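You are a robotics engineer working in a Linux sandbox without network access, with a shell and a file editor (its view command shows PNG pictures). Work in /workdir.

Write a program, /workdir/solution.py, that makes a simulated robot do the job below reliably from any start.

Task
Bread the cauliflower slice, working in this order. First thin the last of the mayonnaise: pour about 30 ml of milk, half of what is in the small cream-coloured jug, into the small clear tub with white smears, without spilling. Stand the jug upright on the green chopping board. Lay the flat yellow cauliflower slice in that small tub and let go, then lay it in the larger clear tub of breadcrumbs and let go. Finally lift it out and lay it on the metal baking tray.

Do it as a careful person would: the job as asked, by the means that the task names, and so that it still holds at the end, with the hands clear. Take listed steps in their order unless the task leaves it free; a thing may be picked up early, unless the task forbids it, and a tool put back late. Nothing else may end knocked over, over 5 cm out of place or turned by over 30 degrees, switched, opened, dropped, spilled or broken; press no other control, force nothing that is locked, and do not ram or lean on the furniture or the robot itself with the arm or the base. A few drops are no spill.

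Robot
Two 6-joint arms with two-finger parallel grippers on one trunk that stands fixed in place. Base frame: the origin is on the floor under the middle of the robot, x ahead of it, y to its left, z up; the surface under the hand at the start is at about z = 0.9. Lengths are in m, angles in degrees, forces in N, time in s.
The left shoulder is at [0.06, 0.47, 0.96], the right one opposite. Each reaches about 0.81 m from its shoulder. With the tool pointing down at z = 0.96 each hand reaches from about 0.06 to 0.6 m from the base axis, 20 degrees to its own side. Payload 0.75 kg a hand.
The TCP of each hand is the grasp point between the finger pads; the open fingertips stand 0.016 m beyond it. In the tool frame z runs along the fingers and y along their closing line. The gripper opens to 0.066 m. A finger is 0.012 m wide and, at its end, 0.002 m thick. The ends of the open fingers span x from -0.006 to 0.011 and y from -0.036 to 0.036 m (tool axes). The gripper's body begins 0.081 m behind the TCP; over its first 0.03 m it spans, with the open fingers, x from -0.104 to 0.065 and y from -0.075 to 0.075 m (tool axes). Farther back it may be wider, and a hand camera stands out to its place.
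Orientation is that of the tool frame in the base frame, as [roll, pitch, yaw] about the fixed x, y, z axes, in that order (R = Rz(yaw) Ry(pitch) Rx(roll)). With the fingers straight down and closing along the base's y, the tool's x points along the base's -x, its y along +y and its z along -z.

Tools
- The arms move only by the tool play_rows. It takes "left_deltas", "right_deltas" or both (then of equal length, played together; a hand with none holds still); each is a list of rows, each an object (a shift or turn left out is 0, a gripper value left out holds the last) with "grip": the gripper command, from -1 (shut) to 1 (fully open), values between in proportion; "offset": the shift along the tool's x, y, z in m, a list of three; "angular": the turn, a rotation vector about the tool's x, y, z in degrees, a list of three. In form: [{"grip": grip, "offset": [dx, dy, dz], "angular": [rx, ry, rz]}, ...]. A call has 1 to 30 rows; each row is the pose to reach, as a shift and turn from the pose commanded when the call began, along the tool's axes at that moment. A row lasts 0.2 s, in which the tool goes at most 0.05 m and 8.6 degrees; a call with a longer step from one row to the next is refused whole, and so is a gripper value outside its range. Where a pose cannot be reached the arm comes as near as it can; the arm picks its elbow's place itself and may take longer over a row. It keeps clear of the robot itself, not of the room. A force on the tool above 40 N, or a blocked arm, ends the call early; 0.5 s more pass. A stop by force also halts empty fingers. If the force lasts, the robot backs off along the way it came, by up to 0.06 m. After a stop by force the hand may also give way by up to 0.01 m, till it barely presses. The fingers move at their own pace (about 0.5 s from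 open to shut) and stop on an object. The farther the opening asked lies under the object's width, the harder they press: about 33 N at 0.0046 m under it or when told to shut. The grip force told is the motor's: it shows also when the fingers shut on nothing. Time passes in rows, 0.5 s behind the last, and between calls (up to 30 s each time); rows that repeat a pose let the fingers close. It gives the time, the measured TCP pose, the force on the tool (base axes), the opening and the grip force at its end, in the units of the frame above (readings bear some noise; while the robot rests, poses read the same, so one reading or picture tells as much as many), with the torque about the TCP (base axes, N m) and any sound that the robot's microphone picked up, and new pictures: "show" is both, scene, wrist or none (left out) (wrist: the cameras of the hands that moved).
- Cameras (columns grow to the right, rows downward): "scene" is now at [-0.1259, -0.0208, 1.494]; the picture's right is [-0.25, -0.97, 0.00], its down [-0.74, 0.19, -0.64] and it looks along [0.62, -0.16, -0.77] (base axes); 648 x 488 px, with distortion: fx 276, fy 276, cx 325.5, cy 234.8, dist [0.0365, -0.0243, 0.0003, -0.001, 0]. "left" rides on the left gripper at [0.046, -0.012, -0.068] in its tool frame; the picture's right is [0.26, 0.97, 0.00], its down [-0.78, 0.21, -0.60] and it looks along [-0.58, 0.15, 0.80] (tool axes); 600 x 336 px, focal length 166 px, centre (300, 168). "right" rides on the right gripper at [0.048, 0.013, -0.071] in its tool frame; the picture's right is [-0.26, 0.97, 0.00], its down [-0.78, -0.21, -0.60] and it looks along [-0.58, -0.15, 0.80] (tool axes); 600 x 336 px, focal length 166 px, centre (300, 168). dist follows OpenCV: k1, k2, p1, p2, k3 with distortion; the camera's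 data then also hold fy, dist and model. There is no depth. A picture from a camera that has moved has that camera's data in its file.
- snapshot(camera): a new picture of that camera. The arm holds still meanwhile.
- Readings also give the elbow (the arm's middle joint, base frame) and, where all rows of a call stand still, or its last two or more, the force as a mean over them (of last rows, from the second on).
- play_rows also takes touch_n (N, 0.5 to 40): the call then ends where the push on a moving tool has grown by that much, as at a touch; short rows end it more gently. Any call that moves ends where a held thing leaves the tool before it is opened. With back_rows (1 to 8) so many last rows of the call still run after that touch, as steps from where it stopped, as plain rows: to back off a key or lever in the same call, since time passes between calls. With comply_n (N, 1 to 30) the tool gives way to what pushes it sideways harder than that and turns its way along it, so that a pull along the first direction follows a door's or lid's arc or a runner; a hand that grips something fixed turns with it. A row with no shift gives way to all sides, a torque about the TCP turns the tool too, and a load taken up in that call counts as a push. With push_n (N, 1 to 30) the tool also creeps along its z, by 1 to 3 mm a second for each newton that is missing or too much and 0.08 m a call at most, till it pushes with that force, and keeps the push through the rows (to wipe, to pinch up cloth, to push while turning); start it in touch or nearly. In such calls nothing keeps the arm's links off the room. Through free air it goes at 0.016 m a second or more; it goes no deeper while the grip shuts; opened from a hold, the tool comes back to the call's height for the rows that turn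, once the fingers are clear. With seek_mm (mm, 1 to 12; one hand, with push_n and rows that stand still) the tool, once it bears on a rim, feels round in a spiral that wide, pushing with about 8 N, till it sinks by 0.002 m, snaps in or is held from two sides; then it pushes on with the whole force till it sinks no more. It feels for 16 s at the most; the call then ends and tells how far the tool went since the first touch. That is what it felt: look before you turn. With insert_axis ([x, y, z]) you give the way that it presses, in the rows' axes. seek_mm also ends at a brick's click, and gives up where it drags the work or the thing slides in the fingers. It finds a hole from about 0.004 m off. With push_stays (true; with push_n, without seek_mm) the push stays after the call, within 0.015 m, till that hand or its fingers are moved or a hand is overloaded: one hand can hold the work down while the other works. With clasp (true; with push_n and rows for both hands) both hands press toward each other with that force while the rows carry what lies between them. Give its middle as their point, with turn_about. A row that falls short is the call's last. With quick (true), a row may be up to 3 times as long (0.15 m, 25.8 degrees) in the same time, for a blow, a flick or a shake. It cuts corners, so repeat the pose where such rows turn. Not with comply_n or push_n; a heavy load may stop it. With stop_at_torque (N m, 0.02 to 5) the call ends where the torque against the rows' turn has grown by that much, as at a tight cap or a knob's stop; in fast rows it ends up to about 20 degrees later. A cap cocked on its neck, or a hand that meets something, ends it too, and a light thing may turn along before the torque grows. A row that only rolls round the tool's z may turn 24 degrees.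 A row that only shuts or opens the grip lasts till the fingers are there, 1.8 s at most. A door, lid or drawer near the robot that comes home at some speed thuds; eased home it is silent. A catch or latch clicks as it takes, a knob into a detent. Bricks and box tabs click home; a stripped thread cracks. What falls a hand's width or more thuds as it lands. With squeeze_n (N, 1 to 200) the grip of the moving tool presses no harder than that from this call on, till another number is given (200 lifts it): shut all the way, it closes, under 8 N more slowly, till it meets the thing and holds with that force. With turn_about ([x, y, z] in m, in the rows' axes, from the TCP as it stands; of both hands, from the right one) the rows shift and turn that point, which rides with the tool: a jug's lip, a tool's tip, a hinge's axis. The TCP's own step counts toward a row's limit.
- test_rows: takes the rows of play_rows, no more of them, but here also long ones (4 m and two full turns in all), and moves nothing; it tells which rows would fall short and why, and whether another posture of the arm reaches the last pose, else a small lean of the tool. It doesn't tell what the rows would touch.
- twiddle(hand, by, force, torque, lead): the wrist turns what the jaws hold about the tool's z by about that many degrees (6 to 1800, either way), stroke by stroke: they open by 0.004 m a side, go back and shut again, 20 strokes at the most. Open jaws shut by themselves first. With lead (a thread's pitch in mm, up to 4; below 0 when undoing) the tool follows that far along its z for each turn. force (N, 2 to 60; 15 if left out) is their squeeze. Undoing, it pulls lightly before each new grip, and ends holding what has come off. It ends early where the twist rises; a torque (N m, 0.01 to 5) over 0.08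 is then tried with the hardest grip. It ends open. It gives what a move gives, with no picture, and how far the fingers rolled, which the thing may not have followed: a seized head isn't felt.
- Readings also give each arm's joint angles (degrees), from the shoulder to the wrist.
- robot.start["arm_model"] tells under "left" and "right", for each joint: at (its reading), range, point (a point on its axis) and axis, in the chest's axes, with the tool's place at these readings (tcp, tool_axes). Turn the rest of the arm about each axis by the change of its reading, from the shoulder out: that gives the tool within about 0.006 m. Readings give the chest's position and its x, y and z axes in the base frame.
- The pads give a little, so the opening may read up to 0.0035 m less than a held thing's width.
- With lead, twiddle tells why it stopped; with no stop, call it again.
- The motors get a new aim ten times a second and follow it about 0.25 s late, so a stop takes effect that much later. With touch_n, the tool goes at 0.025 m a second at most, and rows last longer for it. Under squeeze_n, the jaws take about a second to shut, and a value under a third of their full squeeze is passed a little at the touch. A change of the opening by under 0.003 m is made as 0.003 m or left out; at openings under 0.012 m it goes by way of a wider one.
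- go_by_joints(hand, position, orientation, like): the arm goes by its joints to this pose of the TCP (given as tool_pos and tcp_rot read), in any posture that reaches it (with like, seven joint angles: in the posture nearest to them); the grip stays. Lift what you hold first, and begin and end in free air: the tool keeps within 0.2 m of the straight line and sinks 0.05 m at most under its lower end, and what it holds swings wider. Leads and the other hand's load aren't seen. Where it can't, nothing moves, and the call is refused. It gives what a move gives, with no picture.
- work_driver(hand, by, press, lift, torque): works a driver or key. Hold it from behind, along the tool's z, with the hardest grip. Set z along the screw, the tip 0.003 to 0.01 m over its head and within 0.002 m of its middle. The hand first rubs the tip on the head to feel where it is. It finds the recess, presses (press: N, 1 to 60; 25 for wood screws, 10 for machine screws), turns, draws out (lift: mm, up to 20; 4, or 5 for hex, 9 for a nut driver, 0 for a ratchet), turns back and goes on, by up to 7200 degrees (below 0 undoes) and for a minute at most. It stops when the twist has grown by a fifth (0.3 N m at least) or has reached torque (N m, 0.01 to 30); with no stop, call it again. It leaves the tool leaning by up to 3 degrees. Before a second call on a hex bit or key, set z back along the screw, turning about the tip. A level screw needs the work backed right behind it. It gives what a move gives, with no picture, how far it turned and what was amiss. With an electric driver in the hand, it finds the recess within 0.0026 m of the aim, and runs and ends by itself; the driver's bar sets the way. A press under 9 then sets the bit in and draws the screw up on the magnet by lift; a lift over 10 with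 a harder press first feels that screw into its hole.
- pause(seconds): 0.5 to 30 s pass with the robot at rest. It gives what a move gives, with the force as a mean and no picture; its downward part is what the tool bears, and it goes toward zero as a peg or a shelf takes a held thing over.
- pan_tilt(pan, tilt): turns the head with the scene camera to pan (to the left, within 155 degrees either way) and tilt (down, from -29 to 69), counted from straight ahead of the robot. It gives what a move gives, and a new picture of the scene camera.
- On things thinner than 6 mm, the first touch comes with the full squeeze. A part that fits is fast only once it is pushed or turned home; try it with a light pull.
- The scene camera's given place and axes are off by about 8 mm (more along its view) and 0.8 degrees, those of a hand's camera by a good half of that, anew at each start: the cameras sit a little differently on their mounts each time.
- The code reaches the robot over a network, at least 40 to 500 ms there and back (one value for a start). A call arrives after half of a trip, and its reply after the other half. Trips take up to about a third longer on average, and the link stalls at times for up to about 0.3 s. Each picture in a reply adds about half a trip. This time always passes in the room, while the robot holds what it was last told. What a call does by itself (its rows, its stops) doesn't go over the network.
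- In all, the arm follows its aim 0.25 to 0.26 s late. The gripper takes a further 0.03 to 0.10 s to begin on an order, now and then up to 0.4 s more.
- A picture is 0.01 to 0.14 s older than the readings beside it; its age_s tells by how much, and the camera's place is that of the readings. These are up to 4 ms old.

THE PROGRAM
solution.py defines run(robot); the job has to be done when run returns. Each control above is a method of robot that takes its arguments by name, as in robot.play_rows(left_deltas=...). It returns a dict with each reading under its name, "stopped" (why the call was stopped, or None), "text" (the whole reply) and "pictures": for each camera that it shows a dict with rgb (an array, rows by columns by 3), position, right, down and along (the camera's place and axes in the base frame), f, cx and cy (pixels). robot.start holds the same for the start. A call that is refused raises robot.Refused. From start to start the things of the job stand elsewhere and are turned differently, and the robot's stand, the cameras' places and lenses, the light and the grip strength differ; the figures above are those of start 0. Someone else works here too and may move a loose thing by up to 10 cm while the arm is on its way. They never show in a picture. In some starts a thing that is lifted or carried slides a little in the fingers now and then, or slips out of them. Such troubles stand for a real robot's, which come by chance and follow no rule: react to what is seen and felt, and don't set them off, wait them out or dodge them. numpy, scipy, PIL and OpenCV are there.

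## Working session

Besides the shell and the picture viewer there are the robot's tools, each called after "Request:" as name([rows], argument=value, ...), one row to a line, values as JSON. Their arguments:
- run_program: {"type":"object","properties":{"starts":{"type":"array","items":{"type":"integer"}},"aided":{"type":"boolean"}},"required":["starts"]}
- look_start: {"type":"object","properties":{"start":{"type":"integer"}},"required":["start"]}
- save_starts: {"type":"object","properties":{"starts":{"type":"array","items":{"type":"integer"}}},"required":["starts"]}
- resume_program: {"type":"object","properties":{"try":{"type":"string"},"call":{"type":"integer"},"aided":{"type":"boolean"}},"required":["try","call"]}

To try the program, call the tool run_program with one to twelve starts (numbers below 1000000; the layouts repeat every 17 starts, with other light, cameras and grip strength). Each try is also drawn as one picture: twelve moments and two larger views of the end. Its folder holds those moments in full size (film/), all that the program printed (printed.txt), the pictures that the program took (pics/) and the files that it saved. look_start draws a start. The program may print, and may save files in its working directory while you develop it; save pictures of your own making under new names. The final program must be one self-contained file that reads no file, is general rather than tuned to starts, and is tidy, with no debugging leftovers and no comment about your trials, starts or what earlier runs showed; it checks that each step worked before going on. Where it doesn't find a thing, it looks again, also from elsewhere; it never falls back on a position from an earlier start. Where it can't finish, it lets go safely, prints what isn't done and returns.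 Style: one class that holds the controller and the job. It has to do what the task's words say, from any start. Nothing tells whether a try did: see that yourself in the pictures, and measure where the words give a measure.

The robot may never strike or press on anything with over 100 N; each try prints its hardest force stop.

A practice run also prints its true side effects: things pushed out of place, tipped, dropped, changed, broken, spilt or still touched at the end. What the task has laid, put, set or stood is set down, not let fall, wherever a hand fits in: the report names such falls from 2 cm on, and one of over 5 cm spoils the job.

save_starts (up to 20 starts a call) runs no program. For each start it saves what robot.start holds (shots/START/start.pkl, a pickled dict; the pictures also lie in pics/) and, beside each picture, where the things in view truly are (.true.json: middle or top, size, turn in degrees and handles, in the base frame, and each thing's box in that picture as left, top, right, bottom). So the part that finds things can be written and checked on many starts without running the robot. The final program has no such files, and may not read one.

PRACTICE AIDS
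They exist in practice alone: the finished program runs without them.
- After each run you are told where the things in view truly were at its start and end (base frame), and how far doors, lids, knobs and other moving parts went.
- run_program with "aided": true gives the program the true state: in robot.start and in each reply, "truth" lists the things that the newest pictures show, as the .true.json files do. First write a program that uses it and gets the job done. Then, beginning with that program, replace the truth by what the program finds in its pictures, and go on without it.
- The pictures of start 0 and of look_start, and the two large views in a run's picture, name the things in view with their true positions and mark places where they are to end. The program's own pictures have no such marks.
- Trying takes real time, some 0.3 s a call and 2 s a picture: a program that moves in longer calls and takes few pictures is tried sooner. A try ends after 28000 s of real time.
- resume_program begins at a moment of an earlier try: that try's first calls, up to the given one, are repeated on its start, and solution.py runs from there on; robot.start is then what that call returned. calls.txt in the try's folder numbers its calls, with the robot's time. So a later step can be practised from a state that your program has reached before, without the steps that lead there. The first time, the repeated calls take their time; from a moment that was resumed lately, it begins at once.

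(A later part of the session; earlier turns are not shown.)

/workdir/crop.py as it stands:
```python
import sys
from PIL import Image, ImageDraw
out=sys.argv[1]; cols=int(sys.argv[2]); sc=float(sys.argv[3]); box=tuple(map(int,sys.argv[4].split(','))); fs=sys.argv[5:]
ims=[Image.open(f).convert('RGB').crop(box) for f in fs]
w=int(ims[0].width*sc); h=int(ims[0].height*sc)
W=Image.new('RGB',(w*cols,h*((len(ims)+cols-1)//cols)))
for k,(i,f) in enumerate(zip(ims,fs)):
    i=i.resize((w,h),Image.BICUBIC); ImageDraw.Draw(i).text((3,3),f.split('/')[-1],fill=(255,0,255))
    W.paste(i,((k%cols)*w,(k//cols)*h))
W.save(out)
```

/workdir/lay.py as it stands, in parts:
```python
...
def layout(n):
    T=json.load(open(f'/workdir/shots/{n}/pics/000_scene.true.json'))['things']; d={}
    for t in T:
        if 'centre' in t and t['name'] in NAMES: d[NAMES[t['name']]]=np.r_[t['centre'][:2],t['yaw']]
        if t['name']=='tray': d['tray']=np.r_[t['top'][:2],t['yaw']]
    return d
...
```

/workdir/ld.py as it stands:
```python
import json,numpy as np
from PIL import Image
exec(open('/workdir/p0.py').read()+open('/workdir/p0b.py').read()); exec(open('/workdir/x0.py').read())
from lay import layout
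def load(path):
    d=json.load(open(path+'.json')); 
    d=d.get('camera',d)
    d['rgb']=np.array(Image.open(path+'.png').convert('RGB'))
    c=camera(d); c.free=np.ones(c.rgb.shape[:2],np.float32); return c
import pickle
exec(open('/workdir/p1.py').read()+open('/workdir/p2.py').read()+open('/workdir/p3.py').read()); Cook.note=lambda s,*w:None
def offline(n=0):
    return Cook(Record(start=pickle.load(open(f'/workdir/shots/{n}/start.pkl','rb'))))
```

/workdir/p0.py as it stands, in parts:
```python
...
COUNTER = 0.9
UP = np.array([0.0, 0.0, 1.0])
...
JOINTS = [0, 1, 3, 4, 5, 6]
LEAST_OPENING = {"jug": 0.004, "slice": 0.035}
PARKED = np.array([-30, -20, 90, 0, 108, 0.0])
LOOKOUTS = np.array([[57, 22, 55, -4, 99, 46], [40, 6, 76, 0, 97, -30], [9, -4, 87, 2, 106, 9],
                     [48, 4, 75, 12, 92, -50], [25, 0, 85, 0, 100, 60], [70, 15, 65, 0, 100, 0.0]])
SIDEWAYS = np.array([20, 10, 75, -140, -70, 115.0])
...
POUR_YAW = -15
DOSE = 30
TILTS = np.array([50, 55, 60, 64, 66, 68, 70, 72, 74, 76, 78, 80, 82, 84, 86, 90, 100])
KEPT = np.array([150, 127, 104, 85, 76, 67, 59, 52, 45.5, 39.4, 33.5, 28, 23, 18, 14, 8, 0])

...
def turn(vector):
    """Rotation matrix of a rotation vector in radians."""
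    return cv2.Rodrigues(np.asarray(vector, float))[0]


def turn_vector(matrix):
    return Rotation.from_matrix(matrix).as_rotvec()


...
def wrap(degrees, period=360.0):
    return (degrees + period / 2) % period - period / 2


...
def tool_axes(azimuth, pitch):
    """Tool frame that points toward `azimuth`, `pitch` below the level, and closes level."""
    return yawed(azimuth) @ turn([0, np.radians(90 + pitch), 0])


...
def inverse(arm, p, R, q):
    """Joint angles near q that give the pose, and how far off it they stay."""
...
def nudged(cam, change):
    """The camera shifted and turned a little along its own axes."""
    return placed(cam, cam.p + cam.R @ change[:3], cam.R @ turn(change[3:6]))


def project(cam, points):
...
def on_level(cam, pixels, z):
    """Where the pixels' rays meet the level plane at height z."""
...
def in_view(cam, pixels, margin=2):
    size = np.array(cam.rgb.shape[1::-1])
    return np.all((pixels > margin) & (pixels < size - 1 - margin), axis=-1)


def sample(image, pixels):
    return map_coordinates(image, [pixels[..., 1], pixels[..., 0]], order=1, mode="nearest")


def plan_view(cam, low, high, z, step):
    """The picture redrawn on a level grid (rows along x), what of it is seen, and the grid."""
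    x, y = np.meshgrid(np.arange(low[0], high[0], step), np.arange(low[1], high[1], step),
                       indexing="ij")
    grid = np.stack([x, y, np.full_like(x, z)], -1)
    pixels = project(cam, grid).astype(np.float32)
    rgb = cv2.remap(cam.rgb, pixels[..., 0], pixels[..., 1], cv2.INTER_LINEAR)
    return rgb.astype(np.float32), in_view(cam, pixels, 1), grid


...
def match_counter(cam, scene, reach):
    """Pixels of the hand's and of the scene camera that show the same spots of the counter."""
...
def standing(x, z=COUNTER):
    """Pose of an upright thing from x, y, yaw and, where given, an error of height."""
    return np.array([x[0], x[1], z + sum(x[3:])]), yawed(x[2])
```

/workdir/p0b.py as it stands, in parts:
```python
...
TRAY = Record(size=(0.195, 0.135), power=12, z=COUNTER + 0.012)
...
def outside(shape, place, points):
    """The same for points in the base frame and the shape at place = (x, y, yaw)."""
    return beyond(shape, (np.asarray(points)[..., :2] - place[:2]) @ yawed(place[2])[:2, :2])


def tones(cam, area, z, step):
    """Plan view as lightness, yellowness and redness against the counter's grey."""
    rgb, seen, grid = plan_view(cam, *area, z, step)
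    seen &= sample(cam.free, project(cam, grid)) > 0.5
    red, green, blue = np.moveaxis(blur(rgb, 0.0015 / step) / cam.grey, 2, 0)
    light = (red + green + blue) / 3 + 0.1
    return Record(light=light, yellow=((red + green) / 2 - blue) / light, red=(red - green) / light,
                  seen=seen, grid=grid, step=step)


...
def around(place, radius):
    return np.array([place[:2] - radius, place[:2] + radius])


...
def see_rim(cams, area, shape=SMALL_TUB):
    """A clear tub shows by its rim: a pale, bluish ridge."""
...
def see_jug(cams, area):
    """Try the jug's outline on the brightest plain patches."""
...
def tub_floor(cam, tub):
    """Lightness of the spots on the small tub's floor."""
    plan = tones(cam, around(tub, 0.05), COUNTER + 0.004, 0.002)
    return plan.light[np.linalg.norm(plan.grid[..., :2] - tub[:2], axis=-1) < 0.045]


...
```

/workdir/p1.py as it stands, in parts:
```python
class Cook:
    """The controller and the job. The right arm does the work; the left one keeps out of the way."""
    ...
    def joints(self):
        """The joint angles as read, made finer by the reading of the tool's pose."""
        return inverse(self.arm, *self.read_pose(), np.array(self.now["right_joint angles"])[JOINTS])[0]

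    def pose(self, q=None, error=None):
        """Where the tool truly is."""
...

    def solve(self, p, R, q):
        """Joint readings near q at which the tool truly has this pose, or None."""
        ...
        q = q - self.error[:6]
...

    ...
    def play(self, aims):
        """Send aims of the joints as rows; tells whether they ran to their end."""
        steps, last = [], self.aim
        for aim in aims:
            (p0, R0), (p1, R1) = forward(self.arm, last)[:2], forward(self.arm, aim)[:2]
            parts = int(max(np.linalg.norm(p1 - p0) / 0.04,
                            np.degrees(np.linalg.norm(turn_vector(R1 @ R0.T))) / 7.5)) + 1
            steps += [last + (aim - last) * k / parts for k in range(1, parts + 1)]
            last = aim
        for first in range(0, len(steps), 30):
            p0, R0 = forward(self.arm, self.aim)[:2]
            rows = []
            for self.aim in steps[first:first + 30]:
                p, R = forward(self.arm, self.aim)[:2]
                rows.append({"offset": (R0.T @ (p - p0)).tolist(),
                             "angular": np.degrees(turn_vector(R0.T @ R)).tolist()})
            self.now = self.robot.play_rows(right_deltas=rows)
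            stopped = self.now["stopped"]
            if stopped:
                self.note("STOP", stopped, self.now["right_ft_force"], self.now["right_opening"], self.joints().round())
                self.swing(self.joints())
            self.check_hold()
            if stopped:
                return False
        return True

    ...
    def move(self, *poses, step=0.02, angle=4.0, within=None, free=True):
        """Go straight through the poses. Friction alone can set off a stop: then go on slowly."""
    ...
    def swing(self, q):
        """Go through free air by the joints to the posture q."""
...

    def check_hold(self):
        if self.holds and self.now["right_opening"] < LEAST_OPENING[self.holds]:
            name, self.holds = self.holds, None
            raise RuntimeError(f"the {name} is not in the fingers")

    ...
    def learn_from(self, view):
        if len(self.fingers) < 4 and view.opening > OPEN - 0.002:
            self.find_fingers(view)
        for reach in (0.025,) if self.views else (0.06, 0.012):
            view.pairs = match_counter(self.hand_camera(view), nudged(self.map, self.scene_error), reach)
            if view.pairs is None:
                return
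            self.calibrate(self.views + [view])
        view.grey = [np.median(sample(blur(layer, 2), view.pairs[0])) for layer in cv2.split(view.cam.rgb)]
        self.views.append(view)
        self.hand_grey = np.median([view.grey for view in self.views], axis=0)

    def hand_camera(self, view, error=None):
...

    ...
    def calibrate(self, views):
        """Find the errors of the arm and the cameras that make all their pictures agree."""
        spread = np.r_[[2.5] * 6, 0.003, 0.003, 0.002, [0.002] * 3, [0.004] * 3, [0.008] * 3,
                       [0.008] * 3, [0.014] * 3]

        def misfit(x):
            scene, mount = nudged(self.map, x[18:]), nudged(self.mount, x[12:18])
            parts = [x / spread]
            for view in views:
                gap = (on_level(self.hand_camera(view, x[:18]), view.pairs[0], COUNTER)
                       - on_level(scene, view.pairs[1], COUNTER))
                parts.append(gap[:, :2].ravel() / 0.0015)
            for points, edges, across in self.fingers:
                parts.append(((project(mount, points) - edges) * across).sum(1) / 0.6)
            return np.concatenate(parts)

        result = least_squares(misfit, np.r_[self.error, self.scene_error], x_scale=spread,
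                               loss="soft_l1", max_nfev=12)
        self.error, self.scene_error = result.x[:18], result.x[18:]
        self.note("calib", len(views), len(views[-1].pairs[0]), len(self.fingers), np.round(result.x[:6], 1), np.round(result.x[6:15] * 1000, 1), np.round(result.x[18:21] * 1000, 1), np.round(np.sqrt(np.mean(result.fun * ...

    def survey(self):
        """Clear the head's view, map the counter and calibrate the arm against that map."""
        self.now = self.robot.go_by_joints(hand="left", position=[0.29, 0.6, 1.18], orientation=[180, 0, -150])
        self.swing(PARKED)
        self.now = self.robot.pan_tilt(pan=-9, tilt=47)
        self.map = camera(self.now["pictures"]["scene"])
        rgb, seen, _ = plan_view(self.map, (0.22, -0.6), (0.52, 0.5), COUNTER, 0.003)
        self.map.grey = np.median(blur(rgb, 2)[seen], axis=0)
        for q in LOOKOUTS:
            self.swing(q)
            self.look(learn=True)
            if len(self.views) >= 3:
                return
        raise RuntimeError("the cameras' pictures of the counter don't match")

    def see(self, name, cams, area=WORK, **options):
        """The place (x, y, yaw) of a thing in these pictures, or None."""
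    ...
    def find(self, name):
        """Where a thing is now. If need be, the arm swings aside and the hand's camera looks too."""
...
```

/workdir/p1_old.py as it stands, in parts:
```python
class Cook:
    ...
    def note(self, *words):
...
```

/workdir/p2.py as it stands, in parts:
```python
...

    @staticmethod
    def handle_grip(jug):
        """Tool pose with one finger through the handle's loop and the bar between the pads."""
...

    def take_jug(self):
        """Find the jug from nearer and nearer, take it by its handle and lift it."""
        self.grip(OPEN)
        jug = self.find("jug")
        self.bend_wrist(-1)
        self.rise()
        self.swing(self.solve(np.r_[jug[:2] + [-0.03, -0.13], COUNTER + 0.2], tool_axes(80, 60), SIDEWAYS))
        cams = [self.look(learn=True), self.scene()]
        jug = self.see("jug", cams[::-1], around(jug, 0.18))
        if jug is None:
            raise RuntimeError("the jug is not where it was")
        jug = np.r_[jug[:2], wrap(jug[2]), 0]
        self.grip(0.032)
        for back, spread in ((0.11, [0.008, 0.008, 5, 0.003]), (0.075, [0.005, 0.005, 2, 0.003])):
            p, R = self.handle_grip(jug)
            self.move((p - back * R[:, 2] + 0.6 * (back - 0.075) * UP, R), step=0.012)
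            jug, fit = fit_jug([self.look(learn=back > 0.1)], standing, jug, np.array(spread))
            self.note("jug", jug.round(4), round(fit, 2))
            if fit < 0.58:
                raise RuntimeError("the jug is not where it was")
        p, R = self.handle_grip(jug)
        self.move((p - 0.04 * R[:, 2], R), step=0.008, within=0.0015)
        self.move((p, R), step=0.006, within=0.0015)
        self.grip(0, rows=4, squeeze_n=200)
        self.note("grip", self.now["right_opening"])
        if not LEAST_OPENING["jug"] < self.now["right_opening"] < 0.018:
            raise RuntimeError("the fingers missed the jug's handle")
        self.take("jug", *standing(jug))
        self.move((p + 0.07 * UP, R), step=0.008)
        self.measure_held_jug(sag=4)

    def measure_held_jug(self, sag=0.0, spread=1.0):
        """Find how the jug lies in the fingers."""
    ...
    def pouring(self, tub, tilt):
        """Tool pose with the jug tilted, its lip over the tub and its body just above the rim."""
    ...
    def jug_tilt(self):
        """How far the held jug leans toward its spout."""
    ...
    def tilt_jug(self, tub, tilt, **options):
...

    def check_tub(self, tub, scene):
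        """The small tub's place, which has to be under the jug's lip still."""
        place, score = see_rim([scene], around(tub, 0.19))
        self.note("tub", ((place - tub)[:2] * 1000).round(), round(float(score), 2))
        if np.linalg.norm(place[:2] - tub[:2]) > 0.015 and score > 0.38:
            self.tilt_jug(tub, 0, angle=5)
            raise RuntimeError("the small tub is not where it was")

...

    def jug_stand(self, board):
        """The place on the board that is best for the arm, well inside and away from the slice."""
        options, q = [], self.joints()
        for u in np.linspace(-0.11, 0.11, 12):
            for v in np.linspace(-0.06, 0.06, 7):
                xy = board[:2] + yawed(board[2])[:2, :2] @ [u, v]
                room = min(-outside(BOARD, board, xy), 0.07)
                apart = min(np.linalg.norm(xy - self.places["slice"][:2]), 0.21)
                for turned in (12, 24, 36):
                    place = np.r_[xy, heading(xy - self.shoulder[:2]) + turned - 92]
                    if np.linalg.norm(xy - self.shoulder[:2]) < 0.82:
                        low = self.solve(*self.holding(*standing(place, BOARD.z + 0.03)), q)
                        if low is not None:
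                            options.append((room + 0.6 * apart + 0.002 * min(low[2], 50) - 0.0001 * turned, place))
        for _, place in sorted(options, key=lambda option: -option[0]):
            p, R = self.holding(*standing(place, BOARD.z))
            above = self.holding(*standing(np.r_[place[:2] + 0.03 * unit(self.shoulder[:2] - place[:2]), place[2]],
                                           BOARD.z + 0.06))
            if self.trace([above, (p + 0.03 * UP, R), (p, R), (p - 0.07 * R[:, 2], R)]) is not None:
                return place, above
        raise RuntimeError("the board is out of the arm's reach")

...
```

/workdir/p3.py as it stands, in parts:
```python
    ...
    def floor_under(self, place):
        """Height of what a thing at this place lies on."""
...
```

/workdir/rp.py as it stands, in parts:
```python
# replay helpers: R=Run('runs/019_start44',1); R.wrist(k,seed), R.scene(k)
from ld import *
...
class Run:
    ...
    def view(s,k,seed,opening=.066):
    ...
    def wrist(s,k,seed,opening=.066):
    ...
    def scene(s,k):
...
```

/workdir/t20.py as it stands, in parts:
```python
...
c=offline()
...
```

View /workdir/v/a.png

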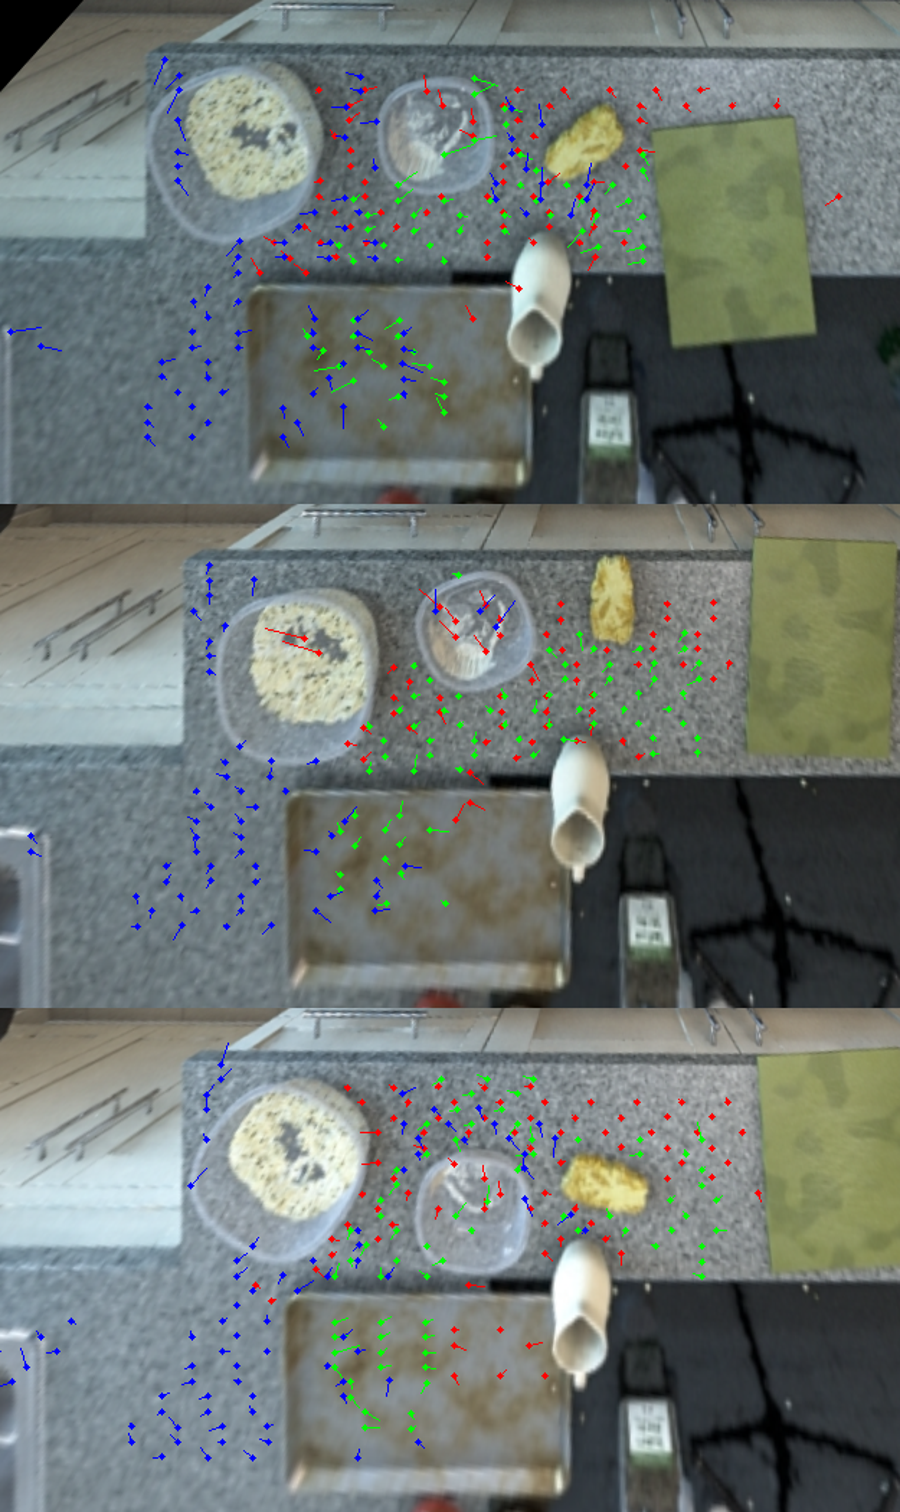

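```bash
cd /workdir; cat t20.py | head -60; cat > t24.py <<'EOF'
from rp import *
r=Run('runs/019_start42',2); c=r.c
jug=np.array([0.5562,-0.089,1.9483,0])
p,R=c.handle_grip(jug)
q=c.solve(p,R,SIDEWAYS); print(q)
for dz in np.arange(0,.12,.01):
    q2,m=inverse(c.arm,p+dz*UP-c.error[6:9]-R@c.error[9:12],R,q+c.error[:6]); q=q2-c.error[:6]; print(dz,q,m)
EOF
python t24.py
```

```text
from ld import *
import time
c=offline()
print(c.pose(PARKED)[0], [c.pose(q)[0].round(2) for q in LOOKOUTS])
for n in range(17):
    L=layout(n); jug=np.r_[L['jug'][:2]-[.02,0],0,0]
    if 'board' not in L: L['board']=np.array([.488,.159,2])
    q=c.solve(np.r_[jug[:2] + [-0.03, -0.13], COUNTER + 0.2], tool_axes(80, 60), SIDEWAYS)
    p,R=c.handle_grip(jug); P=c.trace([(p-.11*R[:,2]+.021*UP,R),(p-.075*R[:,2],R),(p,R)],q)
    out=f'{n} look {q.round()} grip {P[-1].round()}'
    q=P[-1]; c.joints=lambda: q
    J,RJ=standing(jug); RJ=RJ@turn([0,np.radians(-8),0]); c.take('jug',J+[0.008,0,-.009],RJ)
    P=c.trace([(p+.07*UP,R),c.pouring(L['tub'],0,.015)]+[c.pouring(L['tub'],t) for t in (15,30,45,60,75,90,60,30,0)],q); q=P[-1]
    out+=f' pour {P.min(0).round()} {P.max(0).round()}'
    c.places={'slice':L['slice']}; t=time.time()
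    place,above=c.jug_stand(L['board']); P=c.trace([above,c.holding(*standing(place,.907))],q)
    print(out,'stand',place.round(2),'margin %.3f'%-outside(BOARD,L['board'],place),'apart %.2f'%np.linalg.norm(place[:2]-L['slice'][:2]),P[-1].round(),round(time.time()-t,1))
    q,poses=c.over_slice(L['slice'],.9,(0,5,10,15,20,25,30)); print('      slice',q.round(),c.solve(*poses[2],q).round(),poses[2][1][:,2].round(2))
[  21.286   65.109   22.472 -120.438  -68.721   93.382]
0.0 [  21.286   65.109   22.472 -120.438  -68.721   93.382] 1.1052154039897803e-05
0.01 [  21.286   65.758   19.264 -121.183  -69.907   95.768] 1.769827231583352e-05
0.02 [  21.287   68.666   11.503 -122.44   -72.23   100.209] 2.9902749690600268e-05
0.03 [  21.292   65.236   16.561 -122.14   -71.325   98.785] 0.0019793483024144465
0.04 [  21.289   65.612   13.953 -122.963  -72.304  100.944] 0.01708265909331008
0.05 [  21.29    62.056   19.281 -122.507  -71.431   99.335] 0.008710846260491883
0.06 [  21.291   59.999   21.584 -122.573  -71.241   99.172] 0.009822294241921986
0.07 [  21.291   59.097   21.584 -122.905  -71.628  100.037] 0.012164277143816613
0.08 [  21.291   58.201   21.584 -123.235  -72.011  100.893] 0.014664344976512598
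0.09 [  21.292   57.313   21.584 -123.563  -72.392  101.739] 0.01731884632254621
0.1 [  21.292   56.433   21.584 -123.888  -72.772  102.575] 0.02012552599110258
0.11 [  21.292   55.561   21.584 -124.211  -73.149  103.4  ] 0.02308255277280088
```

```bash
cd /workdir; cp p1.py p1_v1.py; cp p2.py p2_v1.py; cp p3.py p3_v1.py; python - <<'EOF'
import re
def sub(f,a,b):
    s=open(f).read(); assert s.count(a)==1,(f,a,s.count(a)); open(f,'w').write(s.replace(a,b))
sub('p0.py','''    return rgb.astype(np.float32), in_view(cam, pixels, 1), grid
''','''    return rgb.astype(np.float32), in_view(cam, pixels, 1) & (sample(cam.free, pixels) > 0.5), grid
''')
sub('p0b.py','''    seen &= sample(cam.free, project(cam, grid)) > 0.5
''','')
sub('p0.py','"slice": 0.035','"slice": 0.042')
sub('p1.py','''        for reach in (0.025,) if self.views else (0.06, 0.012):
            view.pairs = match_counter(self.hand_camera(view), nudged(self.map, self.scene_error), reach)
            if view.pairs is None:
                return
''','''        before = self.error, self.scene_error
        for reach in 0.06, 0.009:
            view.pairs = match_counter(self.hand_camera(view), nudged(self.map, self.scene_error), reach)
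            if view.pairs is None:
                self.note("no match", reach)
                self.error, self.scene_error = before
                return
''')
sub('p1.py','''        for q in LOOKOUTS:
''','''        if self.see("tray", [self.map]) is not None:
            pixels = np.moveaxis(np.indices(self.map.free.shape)[::-1], 0, -1)
            self.map.free *= outside(TRAY, self.places["tray"], on_level(self.map, pixels, TRAY.z)) > 0
        for q in LOOKOUTS:
''')
sub('p1.py','''                self.swing(self.joints())
            self.check_hold()
''','''                self.swing(self.joints())
            self.check_hold()
''')
EOF
cat > t25.py <<'EOF'
from rp import *
import time
Cook.note=lambda s,*w: print('  ',*w) if w[0]!='see' else None
for s in (44,54,47,42,49,40):
    r=Run(f'runs/019_start{s}',1); c=r.c; views=list(c.views); print(s)
    v4=r.view(18,SIDEWAYS)
    c.views=[]; c.fingers=[]; c.error=np.zeros(18); c.scene_error=np.zeros(6)
    c.see('tray',[c.map]); pixels = np.moveaxis(np.indices(c.map.free.shape)[::-1], 0, -1)
    c.map.free *= outside(TRAY, c.places["tray"], on_level(c.map, pixels, TRAY.z)) > 0
    t=time.time()
    for v in views+[v4]:
        before=c.pose(v4.q); Cook.note=lambda s,*w: setattr(s,'last',w)
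        c.learn_from(v); after=c.pose(v4.q)
        print('  ',*c.last,' shift',((after[0]-before[0])*1000).round(),np.degrees(np.linalg.norm(turn_vector(after[1]@before[1].T))).round(1))
    print('   time',round(time.time()-t,1), see_jug([r.scene(19),r.wrist(18,SIDEWAYS)],around(layout(s%17)['jug'],.18)))
EOF
python t25.py
```

```text
44
   calib 1 66 1 [-0.3  0.2  0.2  1.5  1.6 -2.4] [ 0.4 -0.   0.2 -0.2 -0.  -0.2  2.2 -2.9 -1.4] [0.5 6.2 0.8] 0.26  shift [5. 3. 1.] 2.5
   calib 2 70 2 [-1.  -0.   0.3  1.5  1.9 -3.2] [ 0.4  0.3  0.  -0.5  0.  -0.   2.1 -3.1 -1.5] [ 2.6  3.7 -0.4] 0.35  shift [ 3. -4.  2.] 0.8
   calib 3 66 3 [-1.4 -0.4  2.7  1.5 -0.3 -3.3] [ 0.4  0.6  8.4 -0.6 -1.1 -3.   2.3 -2.9 -1.4] [ 5.5 -0.2 -3.4] 0.45  shift [-11.  -8.  -3.] 4.0
   calib 4 42 4 [-1.2 -0.5  0.7  1.6  2.  -3.2] [ 0.2  0.8 -0.6 -1.2 -0.8  1.8  2.1 -2.9 -1.4] [7.6 1.9 1. ] 0.44  shift [11.  8.  3.] 4.3
   time 26.2 (array([ 0.494, -0.095, -0.751]), np.float64(0.8494810136398337))
54
   calib 1 56 1 [ 0.2 -0.1  0.4  0.8 -1.  -2.5] [ 0.  -0.5 -0.2  0.1 -0.2  0.2  3.  -0.8  8.7] [-4.1  0.4 -0.6] 0.3  shift [-6.  1. -2.] 2.9
   calib 2 56 2 [ 0.1 -0.7  1.1  0.8 -0.6 -2.6] [-0.1 -0.4 -0.3 -0.6 -0.1  0.3  2.5 -0.7  8.8] [-3.  -2.5 -2.7] 0.29  shift [-1. -1.  1.] 0.3
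   calib 3 56 3 [-0.4 -1.   1.8  0.9 -0.9 -3.2] [-0.2  0.   0.1  0.1 -1.1  0.1  2.7 -0.6  8.7] [-0.  -3.2 -0.9] 0.37  shift [-0. -5. -1.] 0.4
   calib 4 43 4 [-0.5 -0.6  0.6  0.8 -0.1 -3.4] [-0.3 -0.  -3.1  0.1 -0.7 -0.4  2.6 -0.6  8.6] [-0.6 -3.4 -0.2] 0.37  shift [6. 2. 1.] 1.5
   time 24.6 (array([ 0.498, -0.042,  0.502]), np.float64(0.851628239302133))
47
   calib 1 72 1 [ 0.2  0.2 -0.1  1.3  0.8 -1.3] [ 0.3  0.2  0.1 -0.2  0.  -0.1  0.1  0.8 -4.3] [1.4 3.6 0.6] 0.24  shift [0. 6. 1.] 1.9
   calib 2 57 2 [-0.2  0.3 -0.3  1.5  0.9 -1.9] [ 0.2  0.3  0.3 -0.6  0.1 -0.3  0.3  0.5 -4.1] [2.5 1.8 0.2] 0.25  shift [ 3. -1.  2.] 0.6
   calib 3 67 3 [-0.6  0.3 -1.3  1.5  1.9 -2.3] [ 0.4  0.4 -1.3  1.2  0.1  2.   0.4  0.4 -4.1] [ 3.4  1.2 -2.1] 0.3  shift [ 7. -1.  2.] 2.1
   calib 4 44 4 [-0.5 -0.1  0.1  1.5  0.8 -2.2] [ 0.4  0.4  1.3  1.3 -0.2 -0.   0.5  0.4 -4.1] [ 3.7  0.9 -3. ] 0.32  shift [-7. -4. -2.] 2.1
   time 24.2 (array([ 0.498, -0.04 ,  0.245]), np.float64(0.8201766542884112))
42
   calib 1 65 1 [ 0.6 -0.2  0.6  2.9 -2.7 -2.9] [ -0.2  -0.8  -0.4   0.2  -0.3   0.3   1.9   0.8 -11.2] [-8.4 -2.  -1.5] 0.33  shift [-16.   9.  -1.] 5.4
   calib 2 74 2 [-0.4 -0.5  0.5  3.  -2.5 -4.1] [ -0.3  -0.6  -0.5  -0.3   0.1   0.5   2.2   0.5 -10.9] [-4.9 -6.1 -3. ] 0.29  shift [ 4. -6.  3.] 1.1
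   calib 3 66 3 [-0.8 -0.8  1.   3.2 -2.6 -4.6] [ -0.5  -0.2  -0.6   0.3  -0.9  -0.    2.2   0.6 -10.9] [-2.  -6.9 -1.3] 0.3  shift [ 0. -4.  0.] 0.1
   calib 4 45 4 [-0.8 -0.6  0.7  3.2 -2.5 -4.7] [ -0.4  -0.3  -0.5   0.3  -0.6  -0.2   2.3   0.7 -10.8] [-2.6 -7.1 -2. ] 0.29  shift [ 1. -0.  1.] 0.2
   time 23.6 (array([ 0.553, -0.089,  0.285]), np.float64(0.8490754515398722))
49
   calib 1 77 1 [ 1.2  0.2  0.2 -0.9 -0.9  0.6] [-0.4 -0.1 -0.2  0.2  0.   0.1 -3.2 -0.6  2.9] [-0.8 -3.6  0.2] 0.24  shift [-8.  5. -5.] 1.8
   calib 2 57 2 [ 0.6  0.3 -0.4 -0.9 -0.3 -0.1] [-0.4  0.1 -0.4 -0.2  0.2  0.4 -3.3 -0.8  3. ] [ 0.4 -7.3 -2. ] 0.25  shift [ 6. -2.  3.] 1.4
   calib 3 60 3 [ 0.4 -0.1  0.2 -0.7 -0.6  0. ] [-0.3  0.3  0.1  0.   0.  -0.3 -3.3 -0.7  2.9] [ 2.1 -8.1 -2.7] 0.28  shift [-2. -3. -1.] 0.7
   calib 4 43 4 [ 0.4 -0.   0.1 -0.8 -0.6  0. ] [-0.3  0.3  0.1 -0.1  0.1 -0.2 -3.3 -0.7  2.9] [ 1.9 -8.3 -3.1] 0.33  shift [1. 0. 0.] 0.1
   time 25.4 (array([ 0.501, -0.039,  0.507]), np.float64(0.826114482115169))
40
   calib 1 63 1 [-0.3 -0.5 -0.4  1.3 -0.5  2.8] [-0.3  0.1 -0.   0.1  0.   0.  -0.6  0.8  6.4] [ 0.1 -2.2  0.6] 0.28  shift [-2.  1.  8.] 3.1
   calib 2 71 2 [ 0.1 -0.3 -0.1  1.2 -0.9  3.3] [-0.5 -0.1 -0.1  1.6  0.9  0.1 -0.8  0.9  6.3] [-1.2  0.9  7.4] 0.29  shift [-4.  2. -5.] 1.1
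   calib 3 60 3 [-0.  -0.4  0.5  1.2 -1.5  3. ] [-0.7  0.2 -0.1 -0.1 -0.6  0.2 -0.7  1.   6.5] [ 0.4 -0.  16.4] 0.29  shift [-2. -0. -2.] 0.9
   calib 4 74 4 [-0.1 -0.2 -0.2  1.2 -1.   2.9] [-0.7  0.2 -1.8 -0.  -0.4  0.5 -0.7  0.9  6.5] [ 0.4 -0.3 16.9] 0.28  shift [4. 0. 0.] 0.9
   time 25.3 (array([ 0.502, -0.186,  0.052]), np.float64(0.8200939165722175))
```

```bash
cd /workdir; cat > t26.py <<'EOF'
from rp import *
import time,cProfile,pstats,re
src=open('p1.py').read()
for sig,loss in ((0.0015,'soft_l1'),(0.003,'soft_l1'),(0.003,'linear'),(0.005,'linear')):
    g=dict(globals()); exec(src.replace('/ 0.0015)',f'/ {sig})').replace('loss="soft_l1"',f'loss="{loss}"'),g); Cook.calibrate=g['Cook'].calibrate
    out=[]
    for s in (47,54,42,49,40):
        r=Run(f'runs/019_start{s}',5); c=r.c; views=list(c.views); Cook.note=lambda s,*w:None
        errs=[]
        for n in range(3,len(views)):
            c.error=np.zeros(18); c.scene_error=np.zeros(6); c.calibrate(views[:n]); c.calibrate(views[:n])
            v=views[n]; gap=(on_level(c.hand_camera(v),v.pairs[0],.9)-on_level(nudged(c.map,c.scene_error),v.pairs[1],.9))
            errs.append(np.sqrt((gap**2).sum(1).mean())*1000)
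        out.append(np.round(errs,1))
    print(sig,loss,*out)
r=Run('runs/019_start44',1); c=r.c; v4=r.view(18,SIDEWAYS)
pr=cProfile.Profile(); pr.enable(); c.learn_from(v4); pr.disable(); pstats.Stats(pr).sort_stats('cumtime').print_stats(12)
EOF
python t26.py 2>&1 | cut -c1-150
```

```text
0.0015 soft_l1 [19.   1.3  0.6  0.7] [12.6  1.8  2.7  0.8] [5.4 0.7 1.5] [3.8 1.8 1. ] [9.8 1.5 0.7]
0.003 soft_l1 [7.8 1.2 0.6 0.8] [11.9  1.9  1.6  0.7] [4.5 0.8 1.4] [3.8 2.  0.9] [8.4 1.3 0.7]
0.003 linear [7.7 1.2 0.6 0.8] [12.   2.   1.6  0.7] [4.6 0.8 1.4] [3.9 2.  0.9] [7.9 1.3 0.7]
0.005 linear [5.5 1.1 0.6 0.8] [10.1  1.9  1.5  0.7] [4.4 0.8 1.4] [3.8 1.8 0.9] [4.7 1.1 0.8]
         81700 function calls (81634 primitive calls) in 6.967 seconds

   Ordered by: cumulative time
   List reduced from 263 to 12 due to restriction <12>

   ncalls  tottime  percall  cumtime  percall filename:lineno(function)
        1    0.006    0.006    6.967    6.967 <string>:213(learn_from)
        1    0.722    0.722    3.788    3.788 <string>:244(find_fingers)
      810    2.480    0.003    2.894    0.004 <string>:120(project)
        2    0.056    0.028    2.211    1.106 <string>:177(match_counter)
        4    0.050    0.012    1.216    0.304 <string>:165(grain)
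        2    0.000    0.000    0.953    0.476 <string>:259(calibrate)
      200    0.027    0.000    0.896    0.004 <string>:264(misfit)
      658    0.893    0.001    0.893    0.001 {matchTemplate}
```

```bash
cd /workdir; cat > ed.py <<'EOF'
def sub(f,a,b):
    s=open(f).read(); assert s.count(a)==1,(f,a,s.count(a)); open(f,'w').write(s.replace(a,b))
def between(f,a,b,new):
    s=open(f).read(); assert s.count(a)==1 and s.count(b)>=1,(f,a,b); i=s.index(a); j=s.index(b,i); open(f,'w').write(s[:i]+new+s[j:])
EOF
python - <<'EOF'
from ed import *
sub('p1.py','/ 0.0015)','/ 0.005)')
sub('p1.py','''                self.swing(self.joints())
            self.check_hold()
''','''                self.swing(self.joints())
            self.check_hold(self.holds == "slice" and "left the tool" in str(stopped))
''')
sub('p1.py','''    def check_hold(self):
        if self.holds and self.now["right_opening"] < LEAST_OPENING[self.holds]:''','''    def check_hold(self, slipped=False):
        if slipped or self.holds and self.now["right_opening"] < LEAST_OPENING[self.holds]:''')
between('p2.py','    @staticmethod\n    def handle_grip','    def take_jug','''    def handle_grip(self, jug):
        """Tool pose with one finger through the handle's loop, as square to it as the arm allows."""
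        p, R = standing(jug)
        roll = turn([0, np.radians(-12), 0])
        for aslant in range(0, 36, 5):
            frame = R @ roll @ tool_axes(92 - aslant, 25)
            bar = p + R @ ([0.047, 0, 0.0575] + roll @ [0.022, 0, 0]) + 0.003 * frame[:, 2]
            q = self.solve(bar + 0.02 * UP, frame, SIDEWAYS)
            if q is not None and q[2] > 32:
                return bar, frame
        raise RuntimeError("the jug's handle is out of the arm's reach")

''')
sub('p2.py','''        jug = np.r_[jug[:2], wrap(jug[2]), 0]
''','''        jug = np.r_[jug[:2], wrap(jug[2]), self.floor_under(jug) - COUNTER]
''')
sub('p2.py','''        self.move((p + 0.07 * UP, R), step=0.008)
        self.measure_held_jug(sag=4)
''','''        self.move((p + 0.025 * UP, R), step=0.008)
        self.rise(p[2] + 0.07)
''')
between('p2.py','    def check_tub','    def jug_stand','''    def watch_tub(self, tub):
        """Lightness of the small tub's floor. The tub has to be under the jug's lip still."""
        scene = self.scene()
        place, score = see_rim([scene], around(tub, 0.19))
        floor = tub_floor(scene, tub)
        self.note("floor", round(self.jug_tilt(), 1), round(floor.mean(), 3), round(float(np.median(floor)), 2), ((place - tub)[:2] * 1000).round(), round(float(score), 2))
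        if np.linalg.norm(place[:2] - tub[:2]) > 0.015 and score > 0.38:
            raise RuntimeError("the small tub is not where it was")
        return floor.mean()

    def tilt_to_first_drop(self, tub):
        """Tilt the jug little by little until the tub's floor grows lighter; gives the tilt at which it began."""
        tilts, floors = [], []
        for tilt in np.arange(56, 90, TILT_STEP):
            self.move(self.pouring(tub, tilt), angle=0.4)
            tilts.append(self.jug_tilt())
            floors.append(self.watch_tub(tub))
            rise = floors / np.median(floors[-8:])
            if rise[-1] > 1.04:
                dry = np.flatnonzero(rise < 1.01)[-1]
                return (tilts[dry] + tilts[dry + 1]) / 2
        raise RuntimeError("no milk comes out of the jug")

    def tilt_to_dose(self, tub):
        """The tilt of the first drop tells the fill, and from that follows the tilt that lets the dose out."""
        self.tilt_jug(tub, 50, step=0.01, angle=3, within=0.004)
        self.measure_held_jug(spread=0.5)
        self.watch_tub(tub)
        self.tilt_jug(tub, 55, angle=1.5, within=0.004)
        self.first_drop = self.first_drop or self.tilt_to_first_drop(tub)
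        fill = np.interp(self.first_drop, TILTS, KEPT)
        last = np.interp(fill - (0.75 * DOSE + 0.25 * fill / 2), KEPT[::-1], TILTS[::-1])
        self.note("first drop", round(self.first_drop, 1), "fill", round(fill), "last", round(last, 1))
        tilt = self.jug_tilt()
        while self.jug_tilt() < last - 0.4 and tilt < last + 3:
            tilt += min(TILT_STEP, last - self.jug_tilt())
            self.move(self.pouring(tub, tilt), angle=0.4)
            self.watch_tub(tub)
        self.now = self.robot.pause(seconds=3)
        self.note("end tilt", round(self.jug_tilt(), 1))

    def pour_milk(self):
        if self.holds != "jug":
            self.take_jug()
        self.measure_held_jug(sag=4)
        tub = self.find("small tub")
        self.move(self.pouring(tub, 0), step=0.012, angle=3)
        try:
            self.tilt_to_dose(tub)
        finally:
            self.tilt_jug(tub, min(self.jug_tilt(), 55), angle=3)
            self.now = self.robot.pause(seconds=1)
            self.tilt_jug(tub, 0, step=0.012, angle=3)
        if np.median(tub_floor(self.scene(), self.find("small tub"))) < 1.45:
            self.first_drop = None
            raise RuntimeError("the milk doesn't cover the tub's floor")

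''')
sub('p0.py','DOSE = 30\n','DOSE = 30\nTILT_STEP = 1.25\n')
EOF
grep -n "see small tub\|end tilt" runs/019_start4[0279]/log.txt | head -8; ls runs/019_start40/pics | tail -42 | grep png | tr '\n' ' '; grep -n snapshot runs/019_start40/calls.txt | sed -n '30,40p'
```

```text
runs/019_start40/log.txt:26:56.9 see small tub [ 0.358 -0.293 -5.645] 0.82
runs/019_start40/log.txt:92:110.2 end tilt 79.7
runs/019_start40/log.txt:120:172.3 see small tub [  0.36   -0.294 171.704] 0.53
runs/019_start40/log.txt:123:177.3 see small tub [  0.359  -0.294 173.041] 0.38
runs/019_start40/log.txt:131:188.1 see small tub [  0.362  -0.296 173.821] 0.66
runs/019_start42/log.txt:26:57.9 see small tub [ 0.501 -0.22  -2.817] 0.75
runs/019_start42/log.txt:89:110.8 end tilt 78.4
runs/019_start42/log.txt:118:173.4 see small tub [  0.491  -0.214 120.016] 0.29
116_scene.png 119_right.png 127_scene.png 129_scene.png 130_right.png 137_scene.png 138_right.png 140_scene.png 142_right.png 149_scene.png 151_scene.png 152_right.png 160_scene.png 161_right.png 163_scene.png 165_right.png 172_scene.png 174_scene.png 175_right.png 186_scene.png 187_right.png 76:76 100.5 s snapshot
78:78 102.5 s snapshot
80:80 104.3 s snapshot
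82:82 106.3 s snapshot
87:87 119.4 s snapshot
88:88 119.6 s snapshot
90:90 132.3 s snapshot
91:91 132.4 s snapshot
100:100 147.9 s snapshot
104:104 153.7 s snapshot
107:107 159.3 s snapshot
```

```bash
cd /workdir; awk '/==== STEP 3/{p=1} /==== STEP 4/{exit} p{print}' runs/019_start42/log.txt | grep -v -E "settled|calib" | cut -c1-150; ls runs/019_start42/pics | grep png | tail -26 | tr '\n' ' '; python crop.py v/a.png 4 2.0 260,130,460,330 $(ls runs/019_start42/pics/*_scene.png | tail -12 | head -8) $(ls runs/019_start40/pics/*_scene.png | tail -12 | head -8)
```

```text
148.5 ==== STEP 3
   calls 89
155.2 see slice [ 0.333 -0.052 88.385] 0.79
160.7 see slice [ 0.335 -0.053 88.491] 0.88
166.7 pinch [ 0.7 -2.3 -1.5] [ 58.  32.  70.  -3.  80. -27.]
169.3 grip 0.0586 4.3
      TRUE narrow cauliflower slice [0.331, -0.048, 0.941] -93.0 1 [0.932, 0.949]
      TRUE narrow cauliflower slice [0.313, -0.074, 0.993] -93.0 1 [0.984, 1.001]
173.4 see small tub [  0.491  -0.214 120.016] 0.29
      TRUE narrow cauliflower slice [0.478, -0.232, 0.984] -139.0 0 [0.976, 0.993]
178.0 held slice [ 0.7 -1.8] -1.9 0.73
178.0 see small tub [ 0.502 -0.221 -2.2  ] 0.36
      TRUE narrow cauliflower slice [0.494, -0.223, 0.955] -137.0 1 [0.946, 0.964]
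      TRUE narrow cauliflower slice [0.497, -0.222, 0.956] -137.0 0 [0.948, 0.964]
      TRUE narrow cauliflower slice [0.495, -0.22, 0.913] -137.0 1 [0.904, 0.922]
184.6 lay [0.1 1.4 0.6] [ 31.  34.  67.  -3.  82. -10.]
      TRUE mayonnaise tub [0.498, -0.224, 0.92] -180.0 0 [0.9, 0.94]
      TRUE narrow cauliflower slice [0.496, -0.221, 0.913] -137.0 2 [0.904, 0.922]
189.9 see slice [ 0.499 -0.22  43.522] 0.88
189.9 see small tub [ 0.504 -0.222 -0.38 ] 0.71
086_scene.png 087_scene.png 090_right.png 091_scene.png 101_scene.png 105_scene.png 108_right.png 116_scene.png 118_scene.png 119_right.png 127_scene.png 128_right.png 130_scene.png 132_right.png 139_scene.png 141_scene.png 142_right.png 149_scene.png 150_right.png 152_scene.png 154_right.png 161_scene.png 163_scene.png 164_right.png 170_scene.png 171_right.png 
```

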